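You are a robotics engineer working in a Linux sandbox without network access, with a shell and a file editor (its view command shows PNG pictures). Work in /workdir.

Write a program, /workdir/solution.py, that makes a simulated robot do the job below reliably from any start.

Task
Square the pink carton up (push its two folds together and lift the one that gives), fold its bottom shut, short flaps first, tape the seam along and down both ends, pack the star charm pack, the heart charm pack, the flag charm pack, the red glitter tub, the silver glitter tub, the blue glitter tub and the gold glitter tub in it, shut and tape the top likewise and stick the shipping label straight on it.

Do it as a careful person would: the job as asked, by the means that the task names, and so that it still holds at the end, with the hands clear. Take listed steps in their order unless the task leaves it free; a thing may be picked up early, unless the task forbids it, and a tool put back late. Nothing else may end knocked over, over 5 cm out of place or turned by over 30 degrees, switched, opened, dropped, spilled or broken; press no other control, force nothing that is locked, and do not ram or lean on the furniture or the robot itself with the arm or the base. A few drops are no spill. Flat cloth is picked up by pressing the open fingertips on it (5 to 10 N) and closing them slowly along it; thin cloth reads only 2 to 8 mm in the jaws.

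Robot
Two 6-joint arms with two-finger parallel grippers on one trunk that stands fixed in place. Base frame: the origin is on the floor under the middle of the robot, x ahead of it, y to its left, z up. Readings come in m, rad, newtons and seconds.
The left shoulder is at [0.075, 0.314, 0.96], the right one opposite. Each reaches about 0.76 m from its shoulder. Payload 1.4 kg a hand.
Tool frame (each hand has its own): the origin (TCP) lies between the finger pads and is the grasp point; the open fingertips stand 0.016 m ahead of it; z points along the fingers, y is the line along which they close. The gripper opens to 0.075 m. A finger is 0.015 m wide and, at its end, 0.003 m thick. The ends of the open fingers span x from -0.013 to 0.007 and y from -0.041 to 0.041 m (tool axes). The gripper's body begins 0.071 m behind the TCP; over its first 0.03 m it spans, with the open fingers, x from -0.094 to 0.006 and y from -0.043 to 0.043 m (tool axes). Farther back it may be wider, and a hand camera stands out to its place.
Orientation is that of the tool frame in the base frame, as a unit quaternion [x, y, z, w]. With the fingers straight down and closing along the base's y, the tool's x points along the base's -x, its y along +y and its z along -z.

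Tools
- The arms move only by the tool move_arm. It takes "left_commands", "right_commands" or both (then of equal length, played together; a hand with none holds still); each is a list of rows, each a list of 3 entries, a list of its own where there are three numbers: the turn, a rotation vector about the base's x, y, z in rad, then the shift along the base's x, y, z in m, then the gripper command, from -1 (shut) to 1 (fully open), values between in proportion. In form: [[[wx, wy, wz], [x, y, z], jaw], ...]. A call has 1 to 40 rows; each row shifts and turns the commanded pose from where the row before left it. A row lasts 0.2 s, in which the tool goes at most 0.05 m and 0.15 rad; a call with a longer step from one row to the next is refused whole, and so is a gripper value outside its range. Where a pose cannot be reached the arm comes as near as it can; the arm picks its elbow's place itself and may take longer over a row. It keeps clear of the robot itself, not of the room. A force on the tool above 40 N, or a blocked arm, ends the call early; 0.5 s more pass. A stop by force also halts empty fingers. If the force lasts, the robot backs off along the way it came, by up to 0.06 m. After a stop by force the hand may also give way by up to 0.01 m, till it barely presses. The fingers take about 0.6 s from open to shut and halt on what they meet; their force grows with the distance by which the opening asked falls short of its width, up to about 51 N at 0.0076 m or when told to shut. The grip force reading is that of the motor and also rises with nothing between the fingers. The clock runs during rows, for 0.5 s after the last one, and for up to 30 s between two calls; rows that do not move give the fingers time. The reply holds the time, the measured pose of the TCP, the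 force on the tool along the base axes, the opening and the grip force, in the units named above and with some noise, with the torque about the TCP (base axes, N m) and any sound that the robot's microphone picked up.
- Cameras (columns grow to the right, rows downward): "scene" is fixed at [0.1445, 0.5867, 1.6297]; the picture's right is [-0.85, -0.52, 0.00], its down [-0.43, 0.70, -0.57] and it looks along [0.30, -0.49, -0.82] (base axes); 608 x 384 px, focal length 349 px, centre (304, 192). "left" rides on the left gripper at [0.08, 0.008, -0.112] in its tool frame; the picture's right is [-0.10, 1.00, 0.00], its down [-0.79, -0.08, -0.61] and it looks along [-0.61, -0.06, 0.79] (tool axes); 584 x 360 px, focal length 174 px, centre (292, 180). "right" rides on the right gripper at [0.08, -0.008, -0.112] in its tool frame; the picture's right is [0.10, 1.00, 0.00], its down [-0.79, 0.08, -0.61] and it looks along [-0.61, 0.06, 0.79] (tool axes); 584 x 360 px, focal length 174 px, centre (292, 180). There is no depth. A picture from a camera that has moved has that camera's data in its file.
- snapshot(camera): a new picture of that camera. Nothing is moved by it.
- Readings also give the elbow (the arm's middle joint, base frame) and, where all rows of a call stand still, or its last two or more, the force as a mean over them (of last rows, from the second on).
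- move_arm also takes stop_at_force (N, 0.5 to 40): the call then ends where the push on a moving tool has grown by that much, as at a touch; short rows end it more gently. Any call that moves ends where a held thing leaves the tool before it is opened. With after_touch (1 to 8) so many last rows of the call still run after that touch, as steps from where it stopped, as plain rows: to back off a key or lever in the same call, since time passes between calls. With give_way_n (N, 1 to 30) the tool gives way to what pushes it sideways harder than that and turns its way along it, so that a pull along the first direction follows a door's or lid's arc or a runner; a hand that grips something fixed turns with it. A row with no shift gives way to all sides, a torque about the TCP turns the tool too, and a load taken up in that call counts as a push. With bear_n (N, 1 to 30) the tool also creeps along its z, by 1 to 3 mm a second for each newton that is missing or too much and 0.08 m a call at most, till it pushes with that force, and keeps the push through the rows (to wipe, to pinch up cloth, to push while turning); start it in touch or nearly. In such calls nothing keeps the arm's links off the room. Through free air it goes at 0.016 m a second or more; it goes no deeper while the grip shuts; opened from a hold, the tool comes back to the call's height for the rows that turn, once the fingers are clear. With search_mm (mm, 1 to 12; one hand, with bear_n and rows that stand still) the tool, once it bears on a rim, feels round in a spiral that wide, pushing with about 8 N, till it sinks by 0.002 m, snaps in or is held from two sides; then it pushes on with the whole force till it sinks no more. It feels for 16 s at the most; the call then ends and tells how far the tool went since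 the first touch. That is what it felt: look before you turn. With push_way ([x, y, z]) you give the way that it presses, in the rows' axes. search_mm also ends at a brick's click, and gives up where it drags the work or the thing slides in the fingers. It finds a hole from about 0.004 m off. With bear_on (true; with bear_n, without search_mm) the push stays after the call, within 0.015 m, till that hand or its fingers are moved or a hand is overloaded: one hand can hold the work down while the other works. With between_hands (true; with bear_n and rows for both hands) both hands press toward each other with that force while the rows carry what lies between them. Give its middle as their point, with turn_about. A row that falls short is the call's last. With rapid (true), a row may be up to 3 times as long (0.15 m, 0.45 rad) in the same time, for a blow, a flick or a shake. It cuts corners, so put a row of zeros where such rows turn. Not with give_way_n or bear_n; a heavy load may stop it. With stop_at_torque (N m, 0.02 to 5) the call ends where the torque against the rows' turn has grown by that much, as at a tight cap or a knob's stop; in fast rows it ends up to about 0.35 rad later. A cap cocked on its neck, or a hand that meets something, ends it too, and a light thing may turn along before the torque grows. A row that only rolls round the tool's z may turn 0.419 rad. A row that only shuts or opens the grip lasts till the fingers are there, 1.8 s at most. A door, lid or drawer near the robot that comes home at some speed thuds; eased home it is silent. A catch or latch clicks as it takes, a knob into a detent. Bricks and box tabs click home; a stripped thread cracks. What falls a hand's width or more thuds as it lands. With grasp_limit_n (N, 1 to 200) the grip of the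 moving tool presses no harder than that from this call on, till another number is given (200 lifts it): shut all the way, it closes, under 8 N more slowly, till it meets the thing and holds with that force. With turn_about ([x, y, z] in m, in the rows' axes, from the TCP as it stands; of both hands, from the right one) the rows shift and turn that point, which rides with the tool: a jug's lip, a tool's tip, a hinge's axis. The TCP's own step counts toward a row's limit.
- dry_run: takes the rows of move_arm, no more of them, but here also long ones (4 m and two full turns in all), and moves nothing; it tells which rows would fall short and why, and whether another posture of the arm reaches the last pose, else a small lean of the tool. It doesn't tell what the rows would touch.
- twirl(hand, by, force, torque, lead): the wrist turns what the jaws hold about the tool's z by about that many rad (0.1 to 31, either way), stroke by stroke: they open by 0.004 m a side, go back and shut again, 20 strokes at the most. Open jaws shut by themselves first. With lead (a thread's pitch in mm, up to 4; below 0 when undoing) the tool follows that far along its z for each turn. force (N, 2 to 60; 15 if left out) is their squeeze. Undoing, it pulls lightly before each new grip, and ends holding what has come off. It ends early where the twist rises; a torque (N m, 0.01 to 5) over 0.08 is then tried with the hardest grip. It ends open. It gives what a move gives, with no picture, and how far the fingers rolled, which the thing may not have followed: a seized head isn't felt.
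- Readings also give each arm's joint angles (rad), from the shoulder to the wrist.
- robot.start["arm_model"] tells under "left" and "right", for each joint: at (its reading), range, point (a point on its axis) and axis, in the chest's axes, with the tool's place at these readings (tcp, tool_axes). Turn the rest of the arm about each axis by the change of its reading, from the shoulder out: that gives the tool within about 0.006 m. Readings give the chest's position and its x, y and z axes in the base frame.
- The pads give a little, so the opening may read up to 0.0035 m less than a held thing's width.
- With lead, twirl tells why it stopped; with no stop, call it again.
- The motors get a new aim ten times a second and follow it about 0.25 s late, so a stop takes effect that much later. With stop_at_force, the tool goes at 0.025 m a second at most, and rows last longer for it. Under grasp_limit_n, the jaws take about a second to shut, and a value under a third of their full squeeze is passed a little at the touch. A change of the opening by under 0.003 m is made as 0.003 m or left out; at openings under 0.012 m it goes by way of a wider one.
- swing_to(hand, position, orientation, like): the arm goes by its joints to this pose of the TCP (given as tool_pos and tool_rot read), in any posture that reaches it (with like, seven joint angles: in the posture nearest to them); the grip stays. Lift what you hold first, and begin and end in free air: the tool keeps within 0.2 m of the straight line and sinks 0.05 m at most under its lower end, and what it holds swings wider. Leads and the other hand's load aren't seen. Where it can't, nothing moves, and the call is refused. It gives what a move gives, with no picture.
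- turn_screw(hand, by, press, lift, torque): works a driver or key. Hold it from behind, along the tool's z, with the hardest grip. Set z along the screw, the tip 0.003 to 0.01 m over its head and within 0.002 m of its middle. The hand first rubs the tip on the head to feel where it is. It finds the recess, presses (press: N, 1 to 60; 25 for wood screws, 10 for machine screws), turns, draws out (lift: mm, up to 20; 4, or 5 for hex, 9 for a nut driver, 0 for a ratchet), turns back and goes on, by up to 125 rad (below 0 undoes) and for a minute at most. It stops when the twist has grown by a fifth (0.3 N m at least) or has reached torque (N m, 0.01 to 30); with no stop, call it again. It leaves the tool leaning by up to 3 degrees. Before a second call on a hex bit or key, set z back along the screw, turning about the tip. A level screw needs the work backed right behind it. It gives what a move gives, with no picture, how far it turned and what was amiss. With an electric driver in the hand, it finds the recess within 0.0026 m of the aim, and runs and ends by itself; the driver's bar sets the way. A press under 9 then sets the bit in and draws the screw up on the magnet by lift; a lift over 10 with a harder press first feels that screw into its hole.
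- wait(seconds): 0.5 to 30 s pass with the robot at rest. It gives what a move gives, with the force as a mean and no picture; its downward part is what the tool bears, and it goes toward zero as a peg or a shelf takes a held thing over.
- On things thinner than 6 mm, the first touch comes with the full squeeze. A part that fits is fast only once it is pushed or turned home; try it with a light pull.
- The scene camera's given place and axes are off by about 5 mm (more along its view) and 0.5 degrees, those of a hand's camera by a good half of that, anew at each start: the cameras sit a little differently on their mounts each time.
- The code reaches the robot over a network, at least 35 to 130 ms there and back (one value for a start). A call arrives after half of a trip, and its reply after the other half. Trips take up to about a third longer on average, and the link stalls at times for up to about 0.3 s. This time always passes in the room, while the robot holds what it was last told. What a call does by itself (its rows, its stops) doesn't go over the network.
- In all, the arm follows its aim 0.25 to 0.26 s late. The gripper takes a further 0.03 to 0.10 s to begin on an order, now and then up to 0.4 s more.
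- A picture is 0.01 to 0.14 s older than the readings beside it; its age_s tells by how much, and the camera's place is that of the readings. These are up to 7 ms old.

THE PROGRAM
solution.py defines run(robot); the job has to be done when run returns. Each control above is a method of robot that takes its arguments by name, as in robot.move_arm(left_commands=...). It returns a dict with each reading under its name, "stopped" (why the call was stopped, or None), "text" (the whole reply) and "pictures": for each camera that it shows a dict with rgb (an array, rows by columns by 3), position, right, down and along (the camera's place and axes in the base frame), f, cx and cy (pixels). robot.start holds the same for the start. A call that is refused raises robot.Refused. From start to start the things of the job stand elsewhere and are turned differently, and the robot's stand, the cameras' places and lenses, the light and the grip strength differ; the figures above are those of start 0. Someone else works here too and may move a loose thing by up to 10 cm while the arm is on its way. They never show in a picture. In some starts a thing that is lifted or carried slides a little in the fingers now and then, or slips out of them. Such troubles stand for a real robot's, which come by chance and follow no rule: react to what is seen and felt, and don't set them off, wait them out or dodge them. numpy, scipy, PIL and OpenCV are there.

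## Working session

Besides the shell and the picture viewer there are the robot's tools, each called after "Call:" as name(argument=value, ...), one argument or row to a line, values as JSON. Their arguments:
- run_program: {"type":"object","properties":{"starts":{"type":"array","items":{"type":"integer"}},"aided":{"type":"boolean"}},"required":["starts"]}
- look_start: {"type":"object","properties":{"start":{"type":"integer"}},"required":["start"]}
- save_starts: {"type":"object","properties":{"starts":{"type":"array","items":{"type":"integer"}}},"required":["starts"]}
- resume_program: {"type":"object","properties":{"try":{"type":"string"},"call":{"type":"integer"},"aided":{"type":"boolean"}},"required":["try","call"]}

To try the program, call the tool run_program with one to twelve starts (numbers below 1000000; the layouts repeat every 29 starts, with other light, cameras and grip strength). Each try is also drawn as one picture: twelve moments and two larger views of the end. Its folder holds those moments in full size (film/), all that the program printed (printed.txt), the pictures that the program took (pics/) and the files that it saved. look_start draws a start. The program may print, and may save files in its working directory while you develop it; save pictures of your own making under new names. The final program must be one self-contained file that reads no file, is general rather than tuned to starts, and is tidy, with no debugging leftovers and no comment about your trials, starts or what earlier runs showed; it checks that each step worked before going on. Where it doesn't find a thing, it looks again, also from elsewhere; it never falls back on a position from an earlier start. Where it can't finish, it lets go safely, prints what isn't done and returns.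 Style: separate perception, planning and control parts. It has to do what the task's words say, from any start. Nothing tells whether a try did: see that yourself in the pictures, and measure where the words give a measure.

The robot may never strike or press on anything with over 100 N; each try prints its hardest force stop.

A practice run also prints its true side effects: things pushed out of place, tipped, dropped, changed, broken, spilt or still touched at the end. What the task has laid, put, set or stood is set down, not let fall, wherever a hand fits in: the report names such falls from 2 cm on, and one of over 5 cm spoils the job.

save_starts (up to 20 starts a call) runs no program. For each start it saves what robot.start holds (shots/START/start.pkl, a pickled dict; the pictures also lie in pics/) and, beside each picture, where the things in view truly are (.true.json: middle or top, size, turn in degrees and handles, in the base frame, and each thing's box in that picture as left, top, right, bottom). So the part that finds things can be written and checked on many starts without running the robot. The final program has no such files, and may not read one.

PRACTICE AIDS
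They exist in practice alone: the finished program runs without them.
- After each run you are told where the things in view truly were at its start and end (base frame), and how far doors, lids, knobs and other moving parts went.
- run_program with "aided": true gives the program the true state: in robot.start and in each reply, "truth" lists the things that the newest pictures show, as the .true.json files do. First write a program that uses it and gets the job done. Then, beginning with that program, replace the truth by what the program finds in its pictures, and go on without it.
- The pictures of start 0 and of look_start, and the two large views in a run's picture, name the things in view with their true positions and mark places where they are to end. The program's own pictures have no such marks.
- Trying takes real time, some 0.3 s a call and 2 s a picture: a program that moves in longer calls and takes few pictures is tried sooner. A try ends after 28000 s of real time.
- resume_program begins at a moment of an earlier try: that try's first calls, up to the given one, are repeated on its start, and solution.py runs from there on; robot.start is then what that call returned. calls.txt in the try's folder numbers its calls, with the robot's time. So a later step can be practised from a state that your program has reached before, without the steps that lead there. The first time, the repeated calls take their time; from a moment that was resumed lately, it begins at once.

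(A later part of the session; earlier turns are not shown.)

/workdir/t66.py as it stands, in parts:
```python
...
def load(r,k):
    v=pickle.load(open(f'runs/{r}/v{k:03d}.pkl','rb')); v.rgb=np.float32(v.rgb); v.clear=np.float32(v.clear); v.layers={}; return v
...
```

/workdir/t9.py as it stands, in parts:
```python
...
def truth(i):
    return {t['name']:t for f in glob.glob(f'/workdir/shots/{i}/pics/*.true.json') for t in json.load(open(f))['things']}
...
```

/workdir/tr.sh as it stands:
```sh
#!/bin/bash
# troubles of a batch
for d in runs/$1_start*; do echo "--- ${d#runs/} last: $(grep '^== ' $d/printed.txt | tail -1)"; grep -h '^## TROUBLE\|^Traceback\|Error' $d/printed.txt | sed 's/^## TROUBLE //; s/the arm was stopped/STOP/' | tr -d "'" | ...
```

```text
truly, parts that move: pink carton left bottom flap turns from 90 (shut) to 0 (open) degrees: 0 at the start, 0 to 130.5 on the way, 89.7 at the end; pink carton front bottom flap turns from 90 (shut) to 0 (open) degrees: 0 at the start, -4.8 to 90.3 on the way, 90 at the end; pink carton left wall turns from 90 (shut) to 0 (open) degrees: 2 at the start, 2 to 135.1 on the way, 89.6 at the end; pink carton back bottom flap turns from 90 (shut) to 0 (open) degrees: 0 at the start, -37.9 to 90.3 on the way, 90 at the end; pink carton back wall turns from 90 (shut) to 0 (open) degrees: 178 at the start, 45 to 178 on the way, 90.4 at the end; pink carton right bottom flap turns from 90 (shut) to 0 (open) degrees: -0 at the start, -0 to 133.4 on the way, 89.7 at the end; pink carton right wall turns from 90 (shut) to 0 (open) degrees: 2 at the start, 2 to 135.1 on the way, 89.6 at the end; pink carton left top flap turns from 90 (shut) to 0 (open) degrees: 0 at the start, -54.9 to 122.9 on the way, 89.7 at the end
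                                                                                                                                                                                                                                                                                                                                                                                                                                                                                                                                                                                                                                                                                                                                                                                                                                                                                                                                                                                                                                                                                                                                                                                                                                                                                                                                                                                                                                                                                                                                                                                                                                                                                                                                                                                                                                                                                                                                                                                                                                                                                                                                                                                                                                                                                                                                                                                                                                                                                                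                                                                                                  .

start 33: the program ran to its end; ended at 1180 s after 1126 calls; force stops 0; side effects: none; picture: runs/064_start33/film.png
truly, at the start (base frame, m): star charm pack middle [0.423, 0.026, 0.753], turned -105.0 degrees; pink carton inside top [0.414, -0.215, 0.818], turned -109.0 degrees; heart charm pack middle [0.43, 0.13, 0.753], turned -78.0 degrees; flag charm pack middle [0.49, -0.065, 0.753], turned -175.0 degrees; red glitter tub middle [0.501, 0.116, 0.758], turned 80.0 degrees; silver glitter tub middle [0.269, -0.16, 0.758], turned -9.0 degrees; blue glitter tub middle [0.32, 0.071, 0.758], turned 123.0 degrees; gold glitter tub middle [0.291, -0.072, 0.758], turned -95.0 degrees; shipping label middle [0.589, 0.011, 0.815], turned -97.0 degrees; ball of twine middle [0.4, 0.25, 0.775], turned 40.0 degrees; pink carton left bottom flap middle [0.387, -0.169, 0.748], turned to 0.0 degrees (shut 90.0, open 0.0); pink carton front bottom flap middle [0.372, -0.201, 0.742], turned to 0.0 degrees (shut 90.0, open 0.0); pink carton back bottom flap middle [0.324, -0.342, 0.751], turned to 0.0 degrees (shut 90.0, open 0.0); pink carton left wall middle [0.467, -0.196, 0.748], turned to 2.0 degrees (shut 90.0, open 0.0); pink carton right bottom flap middle [0.316, -0.377, 0.744], turned to -0.0 degrees (shut 90.0, open 0.0); pink carton back wall middle [0.408, -0.371, 0.751], turned to 178.0 degrees (shut 90.0, open 0.0)
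truly, at the end (base frame, m): pink carton middle [0.495, -0.094, 0.792], turned -39.0 degrees; shipping label middle [0.471, -0.123, 0.845], turned -130.0 degrees; ball of twine middle [0.4, 0.25, 0.775], turned 40.0 degrees; pink carton back wall middle [0.399, -0.214, 0.792], turned to 91.0 degrees (shut 90.0, open 0.0); pink carton back top flap middle [0.423, -0.185, 0.843], turned to 90.2 degrees (shut 90.0, open 0.0); pink carton left top flap middle [0.39, -0.107, 0.839], turned to 89.9 degrees (shut 90.0, open 0.0); pink carton front top flap middle [0.471, -0.124, 0.843], turned to 90.2 degrees (shut 90.0, open 0.0); pink carton left wall middle [0.36, -0.083, 0.792], turned to 89.0 degrees (shut 90.0, open 0.0); carton leaflet middle [0.671, -0.32, 0.887], turned -90.0 degrees; blue tape gun middle [0.529, -0.649, 0.769], turned -7.0 degrees; ball of twine middle [0.61, 0.22, 0.775], turned 0.0 degrees
truly, parts that move: pink carton left bottom flap turns from 90 (shut) to 0 (open) degrees: 0 at the start, 0 to 129.2 on the way, 89.7 at the end; pink carton front bottom flap turns from 90 (shut) to 0 (open) degrees: 0 at the start, -10 to 90.3 on the way, 90 at the end; pink carton back bottom flap turns from 90 (shut) to 0 (open) degrees: 0 at the start, -37.7 to 90.3 on the way, 90 at the end; pink carton left wall turns from 90 (shut) to 0 (open) degrees: 2 at the start, 2 to 135 on the way, 89 at the end; pink carton right bottom flap turns from 90 (shut) to 0 (open) degrees: -0 at the start, -0 to 133.9 on the way, 89.7 at the end; pink carton back wall turns from 90 (shut) to 0 (open) degrees: 178 at the start, 45 to 178 on the way, 91 at the end; pink carton right wall turns from 90 (shut) to 0 (open) degrees: 2 at the start, 2 to 135 on the way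, 89 at the end; pink carton right top flap turns from 90 (shut) to 0 (open) degrees: -0 at the start, -58.9 to 122.8 on the way, 89.9 at the end
                                                                                                                                                                                                                                                                                                                                                                                                                                                                                                                                                                                                                                                                                                                                                                                                                                                                                                                                                                                                                                                                                                                                                                                                                                                                                                                                                                                                                                                                                                                                                                                                                                                                                                                                                                                                                                                                                                                                                                                                                                                                                                                                                                                                                                                                                                                                              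                                                                                                                                                                                                                                                    .

start 39: the program ran to its end; ended at 1234 s after 1104 calls; force stops 0; side effects: none; picture: runs/064_start39/film.png
truly, at the start (base frame, m): star charm pack middle [0.608, 0.064, 0.753], turned 97.0 degrees; pink carton inside top [0.48, -0.135, 0.818], turned -90.0 degrees; heart charm pack middle [0.48, 0.141, 0.753], turned 152.0 degrees; flag charm pack middle [0.499, 0.049, 0.753], turned 60.0 degrees; red glitter tub middle [0.576, 0.169, 0.758], turned -143.0 degrees; silver glitter tub middle [0.391, 0.151, 0.758], turned -126.0 degrees; blue glitter tub middle [0.662, 0.222, 0.758], turned -32.0 degrees; gold glitter tub middle [0.388, 0.042, 0.758], turned 94.0 degrees; shipping label middle [0.673, 0.12, 0.815], turned -90.0 degrees; pink carton left bottom flap middle [0.44, -0.1, 0.748], turned to 0.0 degrees (shut 90.0, open 0.0); pink carton front bottom flap middle [0.436, -0.135, 0.742], turned to 0.0 degrees (shut 90.0, open 0.0); pink carton left wall middle [0.525, -0.1, 0.748], turned to 2.0 degrees (shut 90.0, open 0.0); pink carton back bottom flap middle [0.436, -0.285, 0.751], turned to 0.0 degrees (shut 90.0, open 0.0); pink carton right bottom flap middle [0.44, -0.32, 0.744], turned to -0.0 degrees (shut 90.0, open 0.0); pink carton back wall middle [0.525, -0.285, 0.751], turned to 178.0 degrees (shut 90.0, open 0.0); pink carton left top flap middle [0.61, -0.1, 0.748], turned to 0.0 degrees (shut 90.0, open 0.0)
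truly, at the end (base frame, m): pink carton middle [0.553, -0.091, 0.792], turned -39.0 degrees; shipping label middle [0.528, -0.114, 0.845], turned -130.0 degrees; ball of twine middle [0.5, 0.35, 0.775], turned 40.0 degrees; pink carton back wall middle [0.456, -0.21, 0.792], turned to 90.4 degrees (shut 90.0, open 0.0); pink carton back top flap middle [0.48, -0.18, 0.843], turned to 90.1 degrees (shut 90.0, open 0.0); blue tape gun middle [0.544, -0.525, 0.769], turned 10.0 degrees; pink carton left top flap middle [0.448, -0.103, 0.839], turned to 89.9 degrees (shut 90.0, open 0.0); pink carton front top flap middle [0.529, -0.12, 0.843], turned to 90.3 degrees (shut 90.0, open 0.0); pink carton left wall middle [0.418, -0.079, 0.792], turned to 89.6 degrees (shut 90.0, open 0.0); pen pot middle [0.49, -0.745, 0.789], turned 0.0 degrees
truly, parts that move: pink carton left bottom flap turns from 90 (shut) to 0 (open) degrees: 0 at the start, 0 to 130.7 on the way, 89.7 at the end; pink carton front bottom flap turns from 90 (shut) to 0 (open) degrees: 0 at the start, -7.5 to 90.3 on the way, 90 at the end; pink carton left wall turns from 90 (shut) to 0 (open) degrees: 2 at the start, 2 to 135 on the way, 89.6 at the end; pink carton back bottom flap turns from 90 (shut) to 0 (open) degrees: 0 at the start, -39.3 to 90.3 on the way, 90 at the end; pink carton right bottom flap turns from 90 (shut) to 0 (open) degrees: -0 at the start, -0 to 134.8 on the way, 89.7 at the end; pink carton back wall turns from 90 (shut) to 0 (open) degrees: 178 at the start, 45 to 178 on the way, 90.4 at the end; pink carton left top flap turns from 90 (shut) to 0 (open) degrees: 0 at the start, -58.8 to 125.5 on the way, 89.9 at the end; pink carton right wall turns from 90 (shut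) to 0 (open) degrees: 2 at the start, 2 to 135 on the way, 89.6 at the end
                                                                                                                                                                                                                                                                                                                                                                                                                                                                                                                                                                                                                                                                                                                                                                                                                                                                                                                                                                                                                                                                                                                                                                                                                                                                                                                                                                                                                                                                                                                                                                                                                                                                                                                                                                                                                                                                                                                                                                                                                                                                                                                                                                                                                                                                                                                                                                                                                    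                                                                                                                                                                              .

start 45: the program ran to its end; ended at 1321 s after 1143 calls; force stops 0; side effects: none; picture: runs/064_start45/film.png
truly, at the start (base frame, m): pink carton middle [0.552, -0.21, 0.742], turned -99.0 degrees; star charm pack middle [0.421, 0.033, 0.753], turned -179.0 degrees; pink carton inside top [0.508, -0.203, 0.818], turned -99.0 degrees; heart charm pack middle [0.615, 0.204, 0.753], turned -4.0 degrees; flag charm pack middle [0.5, 0.006, 0.753], turned -88.0 degrees; red glitter tub middle [0.381, -0.108, 0.758], turned -30.0 degrees; silver glitter tub middle [0.569, 0.091, 0.758], turned -70.0 degrees; blue glitter tub middle [0.37, 0.151, 0.758], turned 50.0 degrees; gold glitter tub middle [0.609, -0.001, 0.758], turned 19.0 degrees; shipping label middle [0.684, 0.074, 0.815], turned -95.0 degrees; pink carton front bottom flap middle [0.464, -0.196, 0.742], turned to 0.0 degrees (shut 90.0, open 0.0); pink carton left bottom flap middle [0.474, -0.162, 0.748], turned to 0.0 degrees (shut 90.0, open 0.0); pink carton back bottom flap middle [0.44, -0.344, 0.751], turned to 0.0 degrees (shut 90.0, open 0.0); pink carton left wall middle [0.558, -0.176, 0.748], turned to 2.0 degrees (shut 90.0, open 0.0); pink carton back wall middle [0.528, -0.358, 0.751], turned to 178.0 degrees (shut 90.0, open 0.0); ball of twine middle [0.5, 0.3, 0.775], turned 40.0 degrees
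truly, at the end (base frame, m): pink carton middle [0.557, -0.098, 0.792], turned -41.0 degrees; shipping label middle [0.531, -0.123, 0.845], turned -132.0 degrees; ball of twine middle [0.5, 0.3, 0.775], turned 40.0 degrees; pink carton back wall middle [0.455, -0.214, 0.792], turned to 90.3 degrees (shut 90.0, open 0.0); pink carton back top flap middle [0.481, -0.186, 0.843], turned to 90.1 degrees (shut 90.0, open 0.0); pink carton left top flap middle [0.451, -0.108, 0.839], turned to 89.8 degrees (shut 90.0, open 0.0); blue tape gun middle [0.576, -0.576, 0.769], turned -2.0 degrees; pink carton front top flap middle [0.531, -0.127, 0.843], turned to 90.1 degrees (shut 90.0, open 0.0); pink carton left wall middle [0.422, -0.082, 0.792], turned to 89.7 degrees (shut 90.0, open 0.0)
truly, parts that move: pink carton front bottom flap turns from 90 (shut) to 0 (open) degrees: 0 at the start, -10.6 to 90.3 on the way, 89.9 at the end; pink carton left bottom flap turns from 90 (shut) to 0 (open) degrees: 0 at the start, 0 to 131 on the way, 89.7 at the end; pink carton back bottom flap turns from 90 (shut) to 0 (open) degrees: 0 at the start, -41 to 90.3 on the way, 90 at the end; pink carton left wall turns from 90 (shut) to 0 (open) degrees: 2 at the start, 2 to 135 on the way, 89.7 at the end; pink carton back wall turns from 90 (shut) to 0 (open) degrees: 178 at the start, 45 to 178 on the way, 90.3 at the end; pink carton back top flap turns from 90 (shut) to 0 (open) degrees: 0 at the start, -41.2 to 90.3 on the way, 90.1 at the end; pink carton right bottom flap turns from 90 (shut) to 0 (open) degrees: -0 at the start, -0 to 133.4 on the way, 89.7 at the end; pink carton left top flap turns from 90 (shut) to 0 (open) degrees: 0 at the start, -65.3 to 122.9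 on the way, 89.8 at the end
                                                                                                                                                                                                                                                                                                                                                                                                                                                                                                                                                                                                                                                                                                                                                                                                                                                                                                                                                                                                                                                                                                                                                                                                                                                                                                                                                                                                                                                                                                                                                                                                                                                                                                                                                                                                                                                                                                                                                                                                                                                                                                                                                                                                                                                                                                                                                                                                                                                                   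                                                                                                                               .

start 54: the program ran to its end; ended at 1200 s after 1073 calls; force stops 0; side effects: none; picture: runs/064_start54/film.png
truly, at the start (base frame, m): pink carton middle [0.431, -0.277, 0.742], turned -97.0 degrees; star charm pack middle [0.44, -0.007, 0.753], turned -46.0 degrees; pink carton inside top [0.387, -0.272, 0.818], turned -97.0 degrees; heart charm pack middle [0.531, -0.028, 0.753], turned -96.0 degrees; flag charm pack middle [0.546, 0.127, 0.753], turned -65.0 degrees; red glitter tub middle [0.283, -0.03, 0.758], turned 168.0 degrees; silver glitter tub middle [0.288, -0.095, 0.758], turned 83.0 degrees; blue glitter tub middle [0.366, 0.085, 0.758], turned -90.0 degrees; gold glitter tub middle [0.424, 0.148, 0.758], turned 89.0 degrees; shipping label middle [0.614, -0.031, 0.815], turned -88.0 degrees; ball of twine middle [0.4, 0.25, 0.775], turned 40.0 degrees; pink carton left bottom flap middle [0.351, -0.232, 0.748], turned to 0.0 degrees (shut 90.0, open 0.0); pink carton front bottom flap middle [0.343, -0.266, 0.742], turned to 0.0 degrees (shut 90.0, open 0.0); pink carton left wall middle [0.435, -0.242, 0.748], turned to 2.0 degrees (shut 90.0, open 0.0); pink carton back bottom flap middle [0.324, -0.415, 0.751], turned to 0.0 degrees (shut 90.0, open 0.0); pink carton left top flap middle [0.52, -0.253, 0.748], turned to 0.0 degrees (shut 90.0, open 0.0)
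truly, at the end (base frame, m): pink carton middle [0.495, -0.092, 0.792], turned -38.0 degrees; shipping label middle [0.469, -0.118, 0.845], turned -128.0 degrees; ball of twine middle [0.4, 0.25, 0.775], turned 40.0 degrees; pink carton back wall middle [0.401, -0.214, 0.792], turned to 90.3 degrees (shut 90.0, open 0.0); pink carton back top flap middle [0.424, -0.184, 0.843], turned to 90.0 degrees (shut 90.0, open 0.0); blue tape gun middle [0.478, -0.623, 0.769], turned -2.0 degrees; pink carton left top flap middle [0.39, -0.108, 0.839], turned to 89.7 degrees (shut 90.0, open 0.0); pink carton front top flap middle [0.471, -0.122, 0.843], turned to 90.0 degrees (shut 90.0, open 0.0); pink carton left wall middle [0.359, -0.085, 0.792], turned to 89.7 degrees (shut 90.0, open 0.0); carton leaflet middle [0.675, -0.322, 0.887], turned -86.0 degrees; ball of twine middle [0.61, 0.22, 0.775], turned 0.0 degrees
truly, parts that move: pink carton left bottom flap turns from 90 (shut) to 0 (open) degrees: 0 at the start, 0 to 128.4 on the way, 89.7 at the end; pink carton front bottom flap turns from 90 (shut) to 0 (open) degrees: 0 at the start, -7.9 to 90.3 on the way, 90 at the end; pink carton left wall turns from 90 (shut) to 0 (open) degrees: 2 at the start, 2 to 135 on the way, 89.7 at the end; pink carton back bottom flap turns from 90 (shut) to 0 (open) degrees: 0 at the start, -38.3 to 90.3 on the way, 90 at the end; pink carton left top flap turns from 90 (shut) to 0 (open) degrees: 0 at the start, -59 to 126.3 on the way, 89.7 at the end; pink carton right bottom flap turns from 90 (shut) to 0 (open) degrees: -0 at the start, -0 to 133.4 on the way, 89.7 at the end; pink carton back wall turns from 90 (shut) to 0 (open) degrees: 178 at the start, 45 to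 178 on the way, 90.3 at the end; pink carton right wall turns from 90 (shut) to 0 (open) degrees: 2 at the start, 2 to 135 on the way, 89.7 at the end
                                                                                                                                                                                                                                                                                                                                                                                                                                                                                                                                                                                                                                                                                                                                                                                                                                                                                                                                                                                                                                                                                                                                                                                                                                                                                                                                                                                                                                                                                                                                                                                                                                                                                                                                                                                                                                                                                                                                                                                                                                                                                                                                                                                                                                                                                                                                        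                                                                                                                                                                                                                                                          .
```

```bash
cd /workdir; ./tr.sh 064 190
```

```text
--- 064_start31 last: == 26 put the gun back: t=1247.4 call 1165
call 327 t=358 tape the bottom: STOP: stopped in row 5 (right hand): the held thing left the tool; the commanded pose is now the measured [tape:133, lay_strip:108, prepare:58, go:19, travel:
--- 064_start33 last: == 26 put the gun back: t=1176.2 call 1125
--- 064_start34 last: == 26 put the gun back: t=1201.2 call 1159
call 563 t=573 pack 2 of the goods: the left hand missed the heart charm pack [pack:53, <genexpr>:53, bring:41, shift:151, take:91]
--- 064_start39 last: == 26 put the gun back: t=1230.8 call 1103
call 614 t=695 pack 3 of the goods: the right hand missed the flag charm pack [pack:54, stow:59, take:91, expect:18]
--- 064_start40 last: == 26 put the gun back: t=1336.9 call 1257
call 325 t=340 tape the bottom: STOP: stopped in row 26 (right hand): the held thing left the tool; the commanded pose is now the measure [tape:133, lay_strip:108, prepare:58, go:19, travel:
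call 722 t=771 pack 3 of the goods: the flag charm pack cant be reached [pack:54, stow:59, take:69, expect:18]
call 821 t=924 pack 5 of the goods: STOP: stopped in row 8 (left hand): the held thing left the tool; the commanded pose is now the measured  [pack:53, <genexpr>:53, bring:41, shift:153, set
--- 064_start44 last: == 26 put the gun back: t=1275.5 call 1173
call 604 t=630 pack 1 of the goods: the right hand missed the star charm pack [pack:54, stow:59, take:91, expect:18]
--- 064_start45 last: == 26 put the gun back: t=1317.5 call 1142
call 736 t=903 pack 6 of the goods: STOP: stopped in row 10 (left hand): the held thing left the tool; the commanded pose is now the measured [pack:53, <genexpr>:53, bring:41, shift:153, set
--- 064_start47 last: == 26 put the gun back: t=1072.8 call 1013
--- 064_start50 last: == 8 fold the bottom's long flaps: t=391.7 call 345
call 98 t=149 square the carton up: the carton has been moved [cleared:55, square:55, check_unmoved:101, expect:18]
call 114 t=166 square the carton up: the carton has been moved [cleared:55, square:55, check_unmoved:101, expect:18]
call 130 t=184 square the carton up: the carton has been moved [cleared:55, square:55, check_unmoved:101, expect:18]
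call 478 t=508 tape the bottom: the roller doesnt get round the edge [tape:133, lay_strip:116, round_edge:105]
call 586 t=613 tape the bottom: STOP: right hand out of reach, approached as far as the arm can [tape:133, lay_strip:114, roll:46, press:41, go_on:31]
call 588 t=614 tape the bottom: STOP: left hand out of reach, approached as far as the arm can [tape:133, lay_strip:114, roll:46, press:41, go_on:31]
call 590 t=616 tape the bottom: STOP: right hand out of reach, approached as far as the arm can [tape:133, lay_strip:114, roll:46, press:41, go_on:31]
call 592 t=616 tape the bottom: STOP: stopped in row 2 (left hand): the arm was blocked (forearm on the other arm); the commanded pose is [tape:133, lay_strip:114, roll:46, press:41, go_on:3
call 735 t=755 tape the bottom: STOP: right hand out of reach, approached as far as the arm can [tape:133, lay_strip:114, roll:46, press:41, go_on:31]
call 737 t=756 tape the bottom: STOP: left hand out of reach, approached as far as the arm can [tape:133, lay_strip:114, roll:46, press:41, go_on:31]
call 739 t=757 tape the bottom: STOP: right hand out of reach, approached as far as the arm can [tape:133, lay_strip:114, roll:46, press:41, go_on:31]
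call 741 t=758 tape the bottom: STOP: right hand out of reach, approached as far as the arm can [tape:133, lay_strip:114, roll:46, press:41, go_on:31]
call 743 t=759 tape the bottom: STOP: right hand out of reach, approached as far as the arm can [recover:77, let_go:68, back_off:52, move:139, play:162]
call 746 t=761 withdraw: STOP: right hand out of reach, approached as far as the arm can [let_go:68, back_off:52, move:139, play:162]
--- 064_start52 last: == 26 put the gun back: t=1160.0 call 1078
--- 064_start53 last: == 26 put the gun back: t=1269.2 call 1154
--- 064_start54 last: == 26 put the gun back: t=1196.2 call 1072
```

View /workdir/runs/064_start31/film.png

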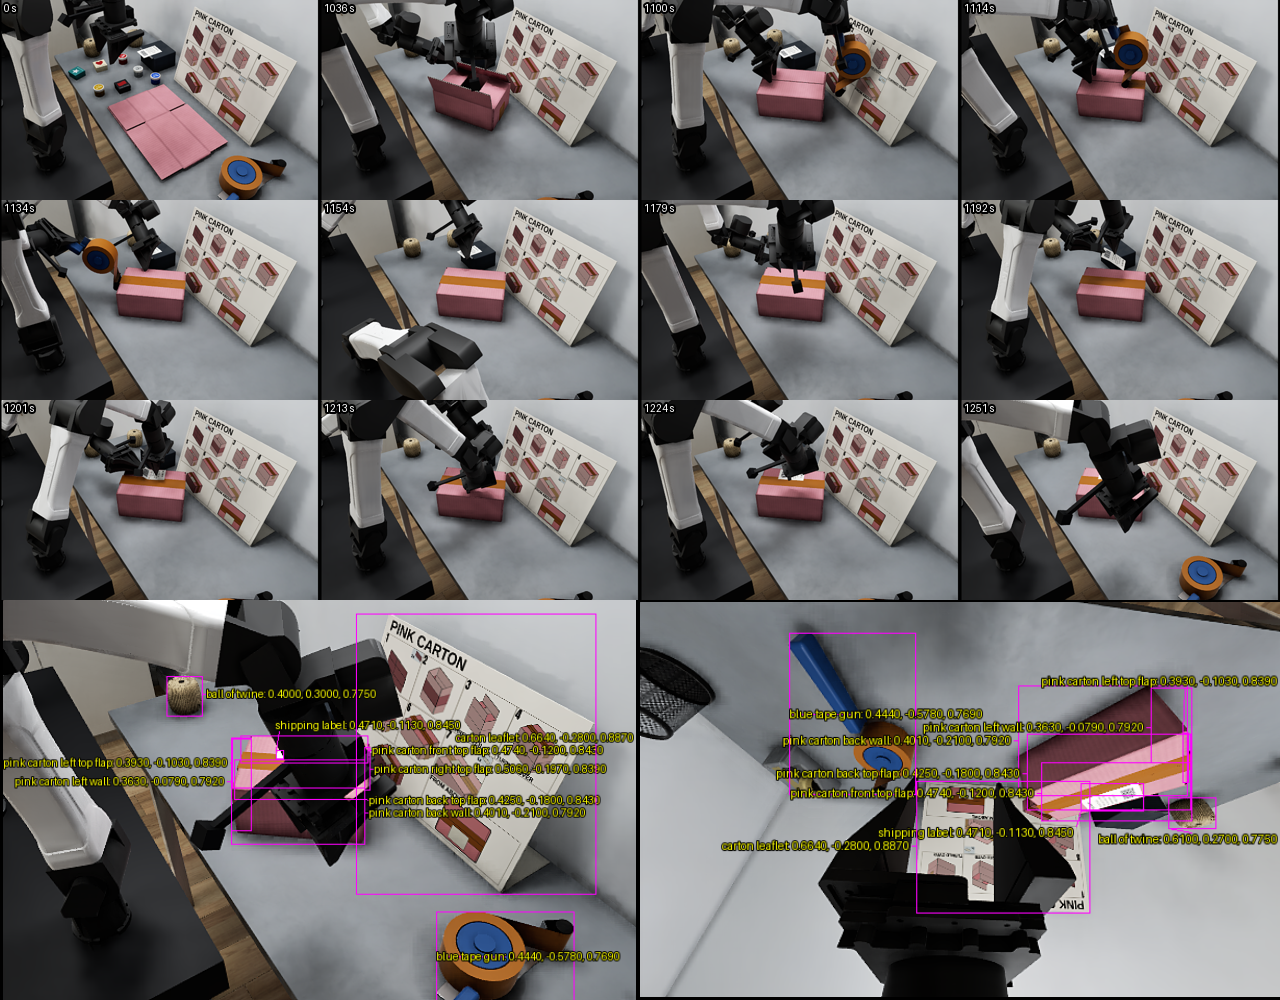

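```bash
cd /workdir; cat tl.sh seg.sh; ./tl.sh 064_start31 345 470 | cut -c1-210 | head -90
```

```text
#!/bin/bash
# tl.sh RUN_startS from to: compact taping log
awk -v a=$2 -v b=$3 '/^\[/{t=substr($1,2)+0} t>=a&&t<=b' runs/$1/printed.txt | grep -h 'start:\|round_edge\|steady\|lay_strip\|heard\|TROUBLE\|in hand' | sed -E "s/ [lrfb][bt]f=(90|89|88|87)//g; s/ [lrb]w=[0-9]*//g; s/ r\([-0-9,]*\)//; s/ w2[0-9]//; s/ G\([-0-9,]*\)//; s/ dG\([-0-9,]*\)//; s/press:[0-9]* //; s/ t90//; s/ *! \{'heard': '(.*)'\}/   \1/" | cut -c1-130 | awk '/^   /{printf " %s",$1;next}{printf "\n%s",$0}'
#!/bin/bash
# seg.sh RUN_startS 'pattern' [width] : log lines matching
grep -h -- "$2" runs/$1/printed.txt | sed 's/ [lrfb][bt]f=\(90\|89\|88\)//g; s/ [lrb]w=[0-9]*//g' | cut -c1-${3:-150}

## TROUBLE call 327 t=358 tape the bottom: the arm was stopped: stopped in row 5 (right hand): the held thing left the tool; the c
```

```bash
cd /workdir; cat > tw.sh <<'E'
#!/bin/bash
# tw.sh RUN_startS from to [width]: log window
awk -v a=$2 -v b=$3 '/^\[/{t=substr($1,2)+0} t>=a&&t<=b' runs/$1/printed.txt | sed -E "s/ [lrfb][bt]f=(90|89|88|87)//g; s/ [lrb]w=[0-9]*//g; s/lost gun \[[0-9, ]*\]/LG/; s/ t90//" | grep -v "^$" | cut -c1-${4:-170}
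E
chmod +x tw.sh; ./tw.sh 064_start31 345 470 | grep -v -E "pack \[|tub \[" | head -70; python3 - <<'E'
import pickle,glob,sys
sys.path.insert(0,'/workdir/prog')
from z_job import *
last=None
for f in sorted(glob.glob('/workdir/runs/064_start31/v*.pkl')):
    v=pickle.load(open(f,'rb')); p=v.truth.get('pen pot')
    if p and p['centre']!=last: print(f[-8:],v.step,p['centre'],p['tilt']); last=p['centre']
E
```

```text
[350] descend:25 r(258,-719,789) e(-1,1,1) F(-2,3,1) w60 | C(507,-92,866) y142 bbf=44 fbf=51
[351] descend:27 r(263,-719,770) e(0,0,2) F(-1,1,4) w60 | C(507,-92,866) y142 bbf=44 fbf=51
[352] descend:31 r(263,-721,762) e(0,-2,-1) F(-2,4,4) w60 | C(507,-92,866) y142 bbf=44 fbf=51
[354] grip:35 r(264,-722,762) e(1,-3,-1) F(-1,-4,3) w22 | C(507,-92,866) y142 bbf=44 fbf=51
[355] take:222 r(262,-724,795) e(-1,-5,-8) F(1,-1,-7) w22 G(-4,-1,-1) R(342,-439,-119) dG(1,-4,0) Rt(345,-436,-109) | C(507,-92,866) y142 bbf=44 fbf=51
      ! {'stopped': 'stopped in row 5 (right hand): the held thing left the tool; the commanded pose is now the measured one', 'stopped in row 5 (right hand)': 'the held 
## TROUBLE call 327 t=358 tape the bottom: the arm was stopped: stopped in row 5 (right hand): the held thing left the tool; the commanded pose is now the measured ['tape
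Trying again: the arm was stopped: stopped in row 5 (right hand): the held thing left the tool; the commanded pose is now the measured one.
[359] back_off:52 l(387,-15,1130) e(3,-2,3) F(-4,3,-4) w0 r(274,-739,1041) e(0,-4,-1) F(0,4,-1) w0 | C(507,-92,866) y142 bbf=44 fbf=51
   carton [60, 61, 62] (459,-150) y-38 l-0 f(56,47,88,88) a0.78 n192 err(-1,2,1) 0.3 | C(507,-92,866) y142 bbf=44 fbf=51
   carton [60, 61, 62] (459,-150) y-38 l-0 f(56,47,88,88) a0.78 n192 err(-1,2,1) 0.3 | C(507,-92,866) y142 bbf=44 fbf=51
   carton [63, 64, 65] (464,-151) y-38 l2 f(63,44,88,88) a0.68 n226 err(7,0,1) -0.2 | C(507,-92,866) y142 bbf=44 fbf=51
   carton [63, 64, 65] (464,-151) y-38 l2 f(63,44,88,88) a0.68 n226 err(7,0,1) -0.2 | C(507,-92,866) y142 bbf=44 fbf=51
   LG (300,-794,786) y31 roll 90 true [0.3, -0.797, 0.78] y31.0 t86
   LG (301,-794,786) y31 roll 90 true [0.3, -0.797, 0.78] y31.0 t86
[394] descend:25 r(244,-850,785) e(-2,7,-5) F(-4,9,4) w0 | C(507,-92,866) y142 bbf=44 fbf=51
[396] descend:27 r(247,-862,769) e(0,-2,-2) F(1,-2,1) w0 | C(507,-92,866) y142 bbf=44 fbf=51
[396] descend:31 r(246,-861,763) e(0,-1,-2) F(2,-9,1) w0 | C(507,-92,866) y142 bbf=44 fbf=51
[398] swing:312 r(225,-836,763) e(1,-2,-3) F(3,-7,-1) w0 | C(507,-92,866) y142 bbf=44 fbf=51
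[399] swing:312 r(210,-799,763) e(-1,3,-2) F(1,-6,0) w0 | C(507,-92,866) y142 bbf=44 fbf=51
[400] swing:312 r(205,-769,765) e(-1,-1,0) F(2,-6,-2) w0 | C(507,-92,866) y142 bbf=44 fbf=51
[402] swing:312 r(210,-735,766) e(-1,-1,0) F(0,-4,-1) w0 | C(507,-92,866) y142 bbf=44 fbf=51
[403] swing:312 r(225,-704,766) e(0,-1,1) F(0,-4,0) w0 | C(507,-92,866) y142 bbf=44 fbf=51
[404] let_go:41 r(224,-704,766) e(0,-1,0) F(-2,2,0) w0 | C(507,-92,866) y142 bbf=44 fbf=51
[406] let_go:42 r(217,-711,834) e(1,-4,-2) F(0,0,-2) w0 | C(507,-92,866) y142 bbf=44 fbf=51
   LG (295,-726,786) y-37 roll 90 true [0.3, -0.728, 0.781] y-34.0 t95
   LG (299,-726,786) y-34 roll 90 true [0.3, -0.728, 0.781] y-34.0 t95
   gun [76] (284,-718,786) y-34 d(-17,3,1) err(-16,10,5) 0.5
   gun [77] (283,-717,786) y-34 d(-1,0,0) err(-17,11,5) 0.4
[434] descend:25 r(231,-675,784) e(0,6,-2) F(-1,2,3) w69 | C(507,-92,866) y142 bbf=44 fbf=51
[435] descend:27 r(237,-685,766) e(0,0,0) F(-2,2,3) w69 | C(507,-92,866) y142 bbf=44 fbf=51
[436] descend:31 r(238,-686,762) e(1,-1,1) F(0,1,4) w69 | C(507,-92,866) y142 bbf=44 fbf=51
[437] grip:35 r(238,-688,763) e(1,-3,1) F(-3,4,5) w34 | C(507,-92,866) y142 bbf=44 fbf=51
[438] take:222 r(238,-690,802) e(2,-5,1) F(0,-1,-8) w34 G(-15,13,10) R(359,-547,-120) dG(1,0,-3) Rt(377,-546,-139) | C(507,-92,866) y142 bbf=44 fbf=51
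[443] lower:259 r(266,-706,792) e(-1,1,-2) F(0,4,0) w34 G(-21,6,6) R(331,-415,-142) dG(0,-1,-4) Rt(356,-414,-153) | C(507,-92,866) y142 bbf=44 fbf=51
[445] lower:261 r(269,-708,787) e(3,-1,5) F(-1,3,2) w34 G(-20,5,6) R(333,-411,-142) dG(0,-1,-3) Rt(356,-409,-152) | C(507,-92,866) y142 bbf=44 fbf=51
[446] lower:264 r(270,-707,786) e(3,0,4) F(1,-3,-1) w34 G(-20,5,6) R(333,-411,-142) dG(1,-1,-3) Rt(356,-409,-153) | C(507,-92,866) y142 bbf=44 fbf=51
[448] let_go:41 r(269,-706,786) e(3,1,4) F(0,0,0) w68 | C(507,-92,866) y142 bbf=44 fbf=51
[450] let_go:42 r(247,-688,839) e(3,-3,-2) F(0,0,-2) w68 | C(507,-92,866) y142 bbf=44 fbf=51
   LG (336,-674,769) y18 roll 0 true [0.337, -0.672, 0.769] y18.0 t0
   LG (337,-673,769) y18 roll 0 true [0.337, -0.672, 0.769] y18.0 t0
   gun [83] (342,-669,769) y18 d(6,2,0) err(5,3,0) -0.1
v021.pkl lay the gun aside [0.39, -0.795, 0.789] 0
v068.pkl tape the bottom [0.403, -0.821, 0.789] 0
v071.pkl tape the bottom [0.391, -0.864, 0.789] 0
v078.pkl tape the bottom [0.384, -0.872, 0.789] 0
```

```bash
cd /workdir; ./tw.sh 064_start50 125 215 200 | grep -v -E "pack \[|tub \[" | head -50; sed -n 1,110p prog/j_folds.py
```

```text
[130] descend:25 l(554,-49,786) e(-2,1,-1) F(-7,6,2) w64 | 
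[131] descend:27 l(559,-53,768) e(0,-1,0) F(-7,6,2) w64 | 
[132] descend:31 l(560,-53,764) e(1,-1,1) F(-1,1,2) w64 | 
[134] take:88 l(561,-54,764) e(2,-2,1) F(-4,3,3) w39 | 
[135] take:94 l(559,-53,811) e(7,-5,-1) F(4,-4,-2) w39 | 
[139] descend:25 l(624,113,786) e(-2,0,-1) F(-9,2,1) w39 | 
[140] descend:27 l(627,112,767) e(-2,2,0) F(-5,3,1) w39 | 
[141] descend:31 l(629,108,764) e(0,-2,1) F(-3,1,2) w39 | 
[142] let_go:41 l(630,108,764) e(1,-2,2) F(1,0,1) w64 | 
[143] let_go:42 l(623,117,828) e(2,-1,-5) F(2,-1,-3) w64 | 
== 3 make room: t=144.6 call 92
[146] square:53 l(620,117,827) e(-1,-1,-5) F(10,-3,-1) w0 r(299,-421,980) e(-1,-1,0) F(-2,2,-1) w50 | C(494,-222,742) y-84 t0
   carton [27, 28, 29] (492,-222) y-83 l88 f(-3,7,-8,6) a0.49 n123 err(-2,0,0) 0.6 | C(494,-222,742) y-84 t0
## TROUBLE call 98 t=149 square the carton up: the carton has been moved ['cleared:55', 'square:55', 'check_unmoved:101', 'expect:18']
Trying again: the carton has been moved.
[151] back_off:52 l(446,-82,878) e(2,-3,-2) F(0,-1,-3) w0 r(458,-497,862) e(1,1,-2) F(1,0,-1) w50 | C(494,-222,742) y-84 t0
   carton [30, 31, 32] (493,-222) y-83 l89 f(-1,1,0,0) a0.96 n265 err(-1,0,0) 0.6 | C(494,-222,742) y-84 t0
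   carton [30, 31, 32] (493,-222) y-83 l89 f(-1,1,0,0) a0.96 n265 err(-1,0,0) 0.6 | C(494,-222,742) y-84 t0
   carton [30, 31, 32] (493,-230) y-82 l-3 f(0,1,0,0) a0.28 n61 err(-1,-8,0) 2.5 | C(494,-222,742) y-84 t0
   carton [30, 31, 32] (506,-327) y-82 l11 f(0,0,0,0) a0.25 n48 err(12,-105,0) 1.7 | C(494,-222,742) y-84 t0
   carton [30, 31, 32] (493,-228) y-83 l42 f(0,1,-1,0) a0.40 n85 err(-1,-6,0) 1.2 | C(494,-222,742) y-84 t0
   carton [30, 31, 32] (470,-264) y-96 l39 f(0,1,0,0) a0.14 n25 err(-24,-42,0) -12.1 | C(494,-222,742) y-84 t0
   carton [30, 31, 32] (493,-222) y-83 l89 f(-1,1,0,0) a0.96 n262 err(-1,0,0) 0.6 | C(494,-222,742) y-84 t0
   carton [30, 31, 32] (493,-222) y-83 l89 f(-1,1,0,0) a0.97 n262 err(-1,0,0) 0.5 | C(494,-222,742) y-84 t0
   carton [33, 34, 35] (494,-223) y-83 l89 f(-1,3,0,3) a0.99 n324 err(0,-1,0) 0.5 | C(494,-222,742) y-84 t0
[163] square:53 l(407,-137,928) e(-3,2,-2) F(-5,4,0) w0 r(405,-411,958) e(-1,-1,0) F(-4,2,-1) w50 |
   carton [36, 37, 38] (494,-220) y-84 l89 f(-2,11,-5,6) a0.46 n121 err(0,2,0) -0.1 | C(494,-222,742) y-84 t0
## TROUBLE call 114 t=166 square the carton up: the carton has been moved ['cleared:55', 'square:55', 'check_unmoved:101', 'expect:18']
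Trying again: the carton has been moved.
[169] back_off:52 l(448,-83,885) e(1,-3,-2) F(0,0,-2) w0 r(447,-500,887) e(2,0,1) F(-4,4,-2) w50 | C(494,-222,742) y-84 t0
   carton [39, 40, 41] (491,-222) y-84 l89 f(-2,3,0,3) a0.96 n271 err(-3,0,0) 0.5 | C(494,-222,742) y-84 t0
   carton [39, 40, 41] (491,-222) y-84 l89 f(-2,3,0,3) a0.96 n271 err(-3,0,0) 0.5 | C(494,-222,742) y-84 t0
   carton [39, 40, 41] (491,-229) y-82 l-2 f(-1,3,0,3) a0.29 n65 err(-3,-7,0) 1.9 | C(494,-222,742) y-84 t0
   carton [39, 40, 41] (511,-367) y-83 l-4 f(-1,3,0,4) a0.36 n76 err(17,-145,0) 1.0 | C(494,-222,742) y-84 t0
   carton [39, 40, 41] (491,-228) y-83 l42 f(-1,3,-1,3) a0.42 n89 err(-3,-6,0) 1.1 | C(494,-222,742) y-84 t0
   carton [39, 40, 41] (469,-265) y-97 l38 f(-1,3,1,3) a0.19 n35 err(-25,-43,0) -12.6 | C(494,-222,742) y-84 t0
   carton [39, 40, 41] (491,-222) y-84 l89 f(-2,3,0,3) a0.97 n276 err(-3,0,0) 0.5 | C(494,-222,742) y-84 t0
   carton [39, 40, 41] (491,-222) y-84 l89 f(-2,3,0,3) a0.97 n275 err(-3,0,0) 0.4 | C(494,-222,742) y-84 t0
   carton [42, 43, 44] (494,-223) y-83 l89 f(-2,4,0,5) a0.99 n326 err(0,-1,0) 0.5 | C(494,-222,742) y-84 t0
[181] square:53 l(404,-137,929) e(-3,1,-1) F(-4,4,-1) w0 r(404,-412,959) e(0,-2,0) F(2,-1,1) w50 |
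   carton [45, 46, 47] (494,-221) y-84 l89 f(-3,11,-4,7) a0.46 n124 err(0,1,0) 0.2 | C(494,-222,742) y-84 t0
## TROUBLE call 130 t=184 square the carton up: the carton has been moved ['cleared:55', 'square:55', 'check_unmoved:101', 'expect:18']
Trying again: the carton has been moved.
[187] back_off:52 l(446,-84,882) e(1,-3,-4) F(0,0,-2) w0 r(448,-501,890) e(4,-1,3) F(-6,5,0) w50 | C(494,-222,742) y-84 t0
   carton [48, 49, 50] (490,-222) y-84 l89 f(-3,4,0,4) a0.96 n269 err(-4,0,0) 0.5 | C(494,-222,742) y-84 t0
   carton [48, 49, 50] (490,-222) y-84 l89 f(-3,4,0,4) a0.96 n269 err(-4,0,0) 0.5 | C(494,-222,742) y-84 t0
   carton [48, 49, 50] (491,-229) y-82 l-2 f(-2,3,0,5) a0.30 n69 err(-3,-7,0) 2.1 | C(494,-222,742) y-84 t0
   carton [48, 49, 50] (510,-368) y-83 l-4 f(-2,3,0,5) a0.37 n81 err(16,-146,0) 0.9 | C(494,-222,742) y-84 t0
   carton [48, 49, 50] (491,-228) y-83 l42 f(-2,3,-1,5) a0.41 n87 err(-3,-6,0) 1.2 | C(494,-222,742) y-84 t0
   carton [48, 49, 50] (467,-270) y-96 l37 f(-2,4,0,5) a0.18 n35 err(-27,-48,0) -11.5 | C(494,-222,742) y-84 t0
from i_carry import *

# ---------------------------------------------------------------------------------------------------------------------
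# Control: squaring the carton up, standing it and folding its flaps
# ---------------------------------------------------------------------------------------------------------------------


class Folder(Worker):
    """Works on the open carton. Short flaps are folded while it stands ACROSS the table, long ones at a SLANT."""

    def slide(self, goal):
        """Draws the flat carton over the table under the fingertips of both hands."""
        rig, carton = self.rig, self.scene.carton
        self.go({hand: sliding(carton, hand, 0.06) for hand in HANDS}, SHUT)
        rig.track({hand: sliding(carton, hand, 0.012) for hand in HANDS}, speed=0.1)
        rig.move({hand: (sliding(carton, hand), -5 * Z) for hand in HANDS}, speed=0.04)
        self.scene.becoming = (goal,)
        for share in (0.3, 0.65, 1.0):
            rig.track({hand: (sliding(partway(carton, goal, share), hand), -5 * Z) for hand in HANDS}, speed=0.06)
        rig.relax()
        rig.move({hand: sliding(goal, hand, 0.05) for hand in HANDS}, speed=0.1)
        self.eyes.carton(goal, lean=0)

    def squeeze(self, folds, left):
        """Pushes the flat carton's right fold till the left one is felt to meet the planted left fingers; returns their pose."""
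        rig, across = self.rig, folds.across
        right = shifted(rig.aim("right"), (rig.lag("right")[2] + 0.003) * Z + 0.022 * across)
        rig.move({"left": (left, -8 * Z), "right": [shifted(right, 0.002 * Z - 0.02 * across), right]}, speed=0.05)
        for _ in range(4):
            rig.move({"left": (left, -8 * (across + Z)), "right": (right, 8 * across)}, speed=0.05, hold=1)
            ahead = rig.lag("right") @ across
            if ahead < 0.004:
                break
            right = shifted(right, (ahead + 0.003) * across)
        left = rig.pose("left")
        folds.feel(rig.pose("right"))
        expect(abs(folds.hinge[0] + LONG / 2) < 0.036, "the fingers missed the carton's folds")
        rig.move({"left": (left, -20 * across - 10 * Z), "right": folds.lifting(2)}, speed=0.05)
        return left

    def square(self):
        if abs(self.scene.carton.lean) < 20:
            return
        if self.scene.carton.lean > 80 and apart(goal := squaring_place(self.scene), self.scene.carton):
            self.slide(goal)
        rig, carton = self.rig, self.scene.carton
        self.scene.becoming = tuple(replace(carton, lean=lean) for lean in (6.0, 35.0, 62.0))
        folds = Folds(carton)
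        left, right = folds.left(), folds.right()
        angles = [angle for angle in (7, 12, 20, 30, 45, 60, 75, 90, 100) if angle > 90 - carton.lean]
        flat = carton.lean > 80
        ready = shifted(right, HOVER) if flat else folds.lifting(90 - carton.lean, 0.05)[0]
        rig.move({"left": SHUT, "right": jaw_for(Folds.CRADLE)})
        self.go({"left": shifted(left, HOVER), "right": ready})
        self.eyes.check_unmoved(*HANDS)
        down = {"left": left, "right": right} if flat else {"left": left}
        rig.track({hand: shifted(T, 0.022 * Z) for hand, T in down.items()}, speed=0.12)
        rig.move({hand: shifted(T, 0.01 * Z) for hand, T in down.items()}, speed=0.04)
        expect(rig.touch_down(down, 0.024), "the fingers don't meet the table")
        left, inward = rig.pose("left"), -folds.across
        if flat:
            left = self.squeeze(folds, left)
        for first in range(0, len(angles), 2):
            lifts = [folds.lifting(angle) for angle in angles[first:first + 2]]
            rig.move({"left": [(left, -(push @ inward) * inward - 8 * Z) for _, push in lifts], "right": lifts}, speed=0.1)
        rig.move({"right": folds.lifting(108)})
        rig.relax("left")
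        rig.move({"left": [shifted(left, 0.012 * (Z - inward)), shifted(left, 0.08 * (Z - inward))]})
        rig.move({"right": [folds.lifting(angle) for angle in (120, 129, 135)]}, speed=0.1)
        rig.move({"right": [folds.lifting(120), folds.lifting(100)[0], shifted(folds.lifting(85)[0], 0.035 * (Z + inward))]}, speed=0.15)
        expect(abs(self.eyes.carton(replace(carton, lean=6.0), lean=15).lean) < 20, "the carton did not stay square")

    def stand(self):
        """Stands the lying carton up by a flap of the end that faces the robot."""
        rig, lying = self.rig, self.scene.carton
        if lying.standing:
            return
        before, around, bent = upper_flap_grip(lying)
        self.go({"left": REST["left"], "right": before}, OPEN)
        self.eyes.check_unmoved("right")
        rig.track({"right": around}, speed=0.1)
        rig.move({"right": [(blend(around, bent, 0.5), 0.0), (bent, SHUT)]}, speed=0.04)
        self.grip("right", SHUT, 0.0005, 0.008, "the carton's flap")
        rig.relax("right")
        goal = self.scene.stood(lying)
        self.scene.becoming = goal, replace(goal, place=lying.place), replace(lying, place=goal.place)
        raised, over, down = shifted(bent, 0.1 * Z), standing_grip(goal, 17, 0.03, 0.055), standing_grip(goal, 15, 0, 0.005)
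        rig.move({"right": raised}, speed=0.12)
        rig.track({"right": [frame((raised[:3, 3] + over[:3, 3]) / 2 + [-0.03, 0, 0.04], pointing(0, 30, -10)), over]})
        rig.move({"right": down}, speed=0.04, hold=1)
        self.let_go("right", 0.0, backed(down, 0.04))
        self.eyes.carton(goal, lean=12, loose=SIDES)

    def draw_back(self):
        """Draws the standing carton back to where it was stood, by the flap at the right hand's side."""
        rig, carton = self.rig, self.scene.carton
        stood = self.scene.stood(carton)
        goal = replace(carton, place=stood.place, yaw=stood.yaw)

        def pose(share, rise):
            return standing_grip(partway(carton, goal, share), -carton.angle("right"), 0, rise)

        self.go({"left": REST["left"], "right": backed(pose(0, 0.005), 0.055)}, 0.0)
        rig.track({"right": pose(0, 0.005)}, speed=0.1)
        self.grip("right", SHUT, 0.0005, 0.008, "the long flap")
        self.scene.becoming = (goal,)
        for share in (0.3, 0.65, 1, 1):
            rig.track({"right": pose(share, 0.008)}, speed=0.07, turn=0.4)
        self.let_go("right", 0.0, backed(pose(1, 0.005), 0.055))
        self.eyes.carton(goal, loose=goal.loose())
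```

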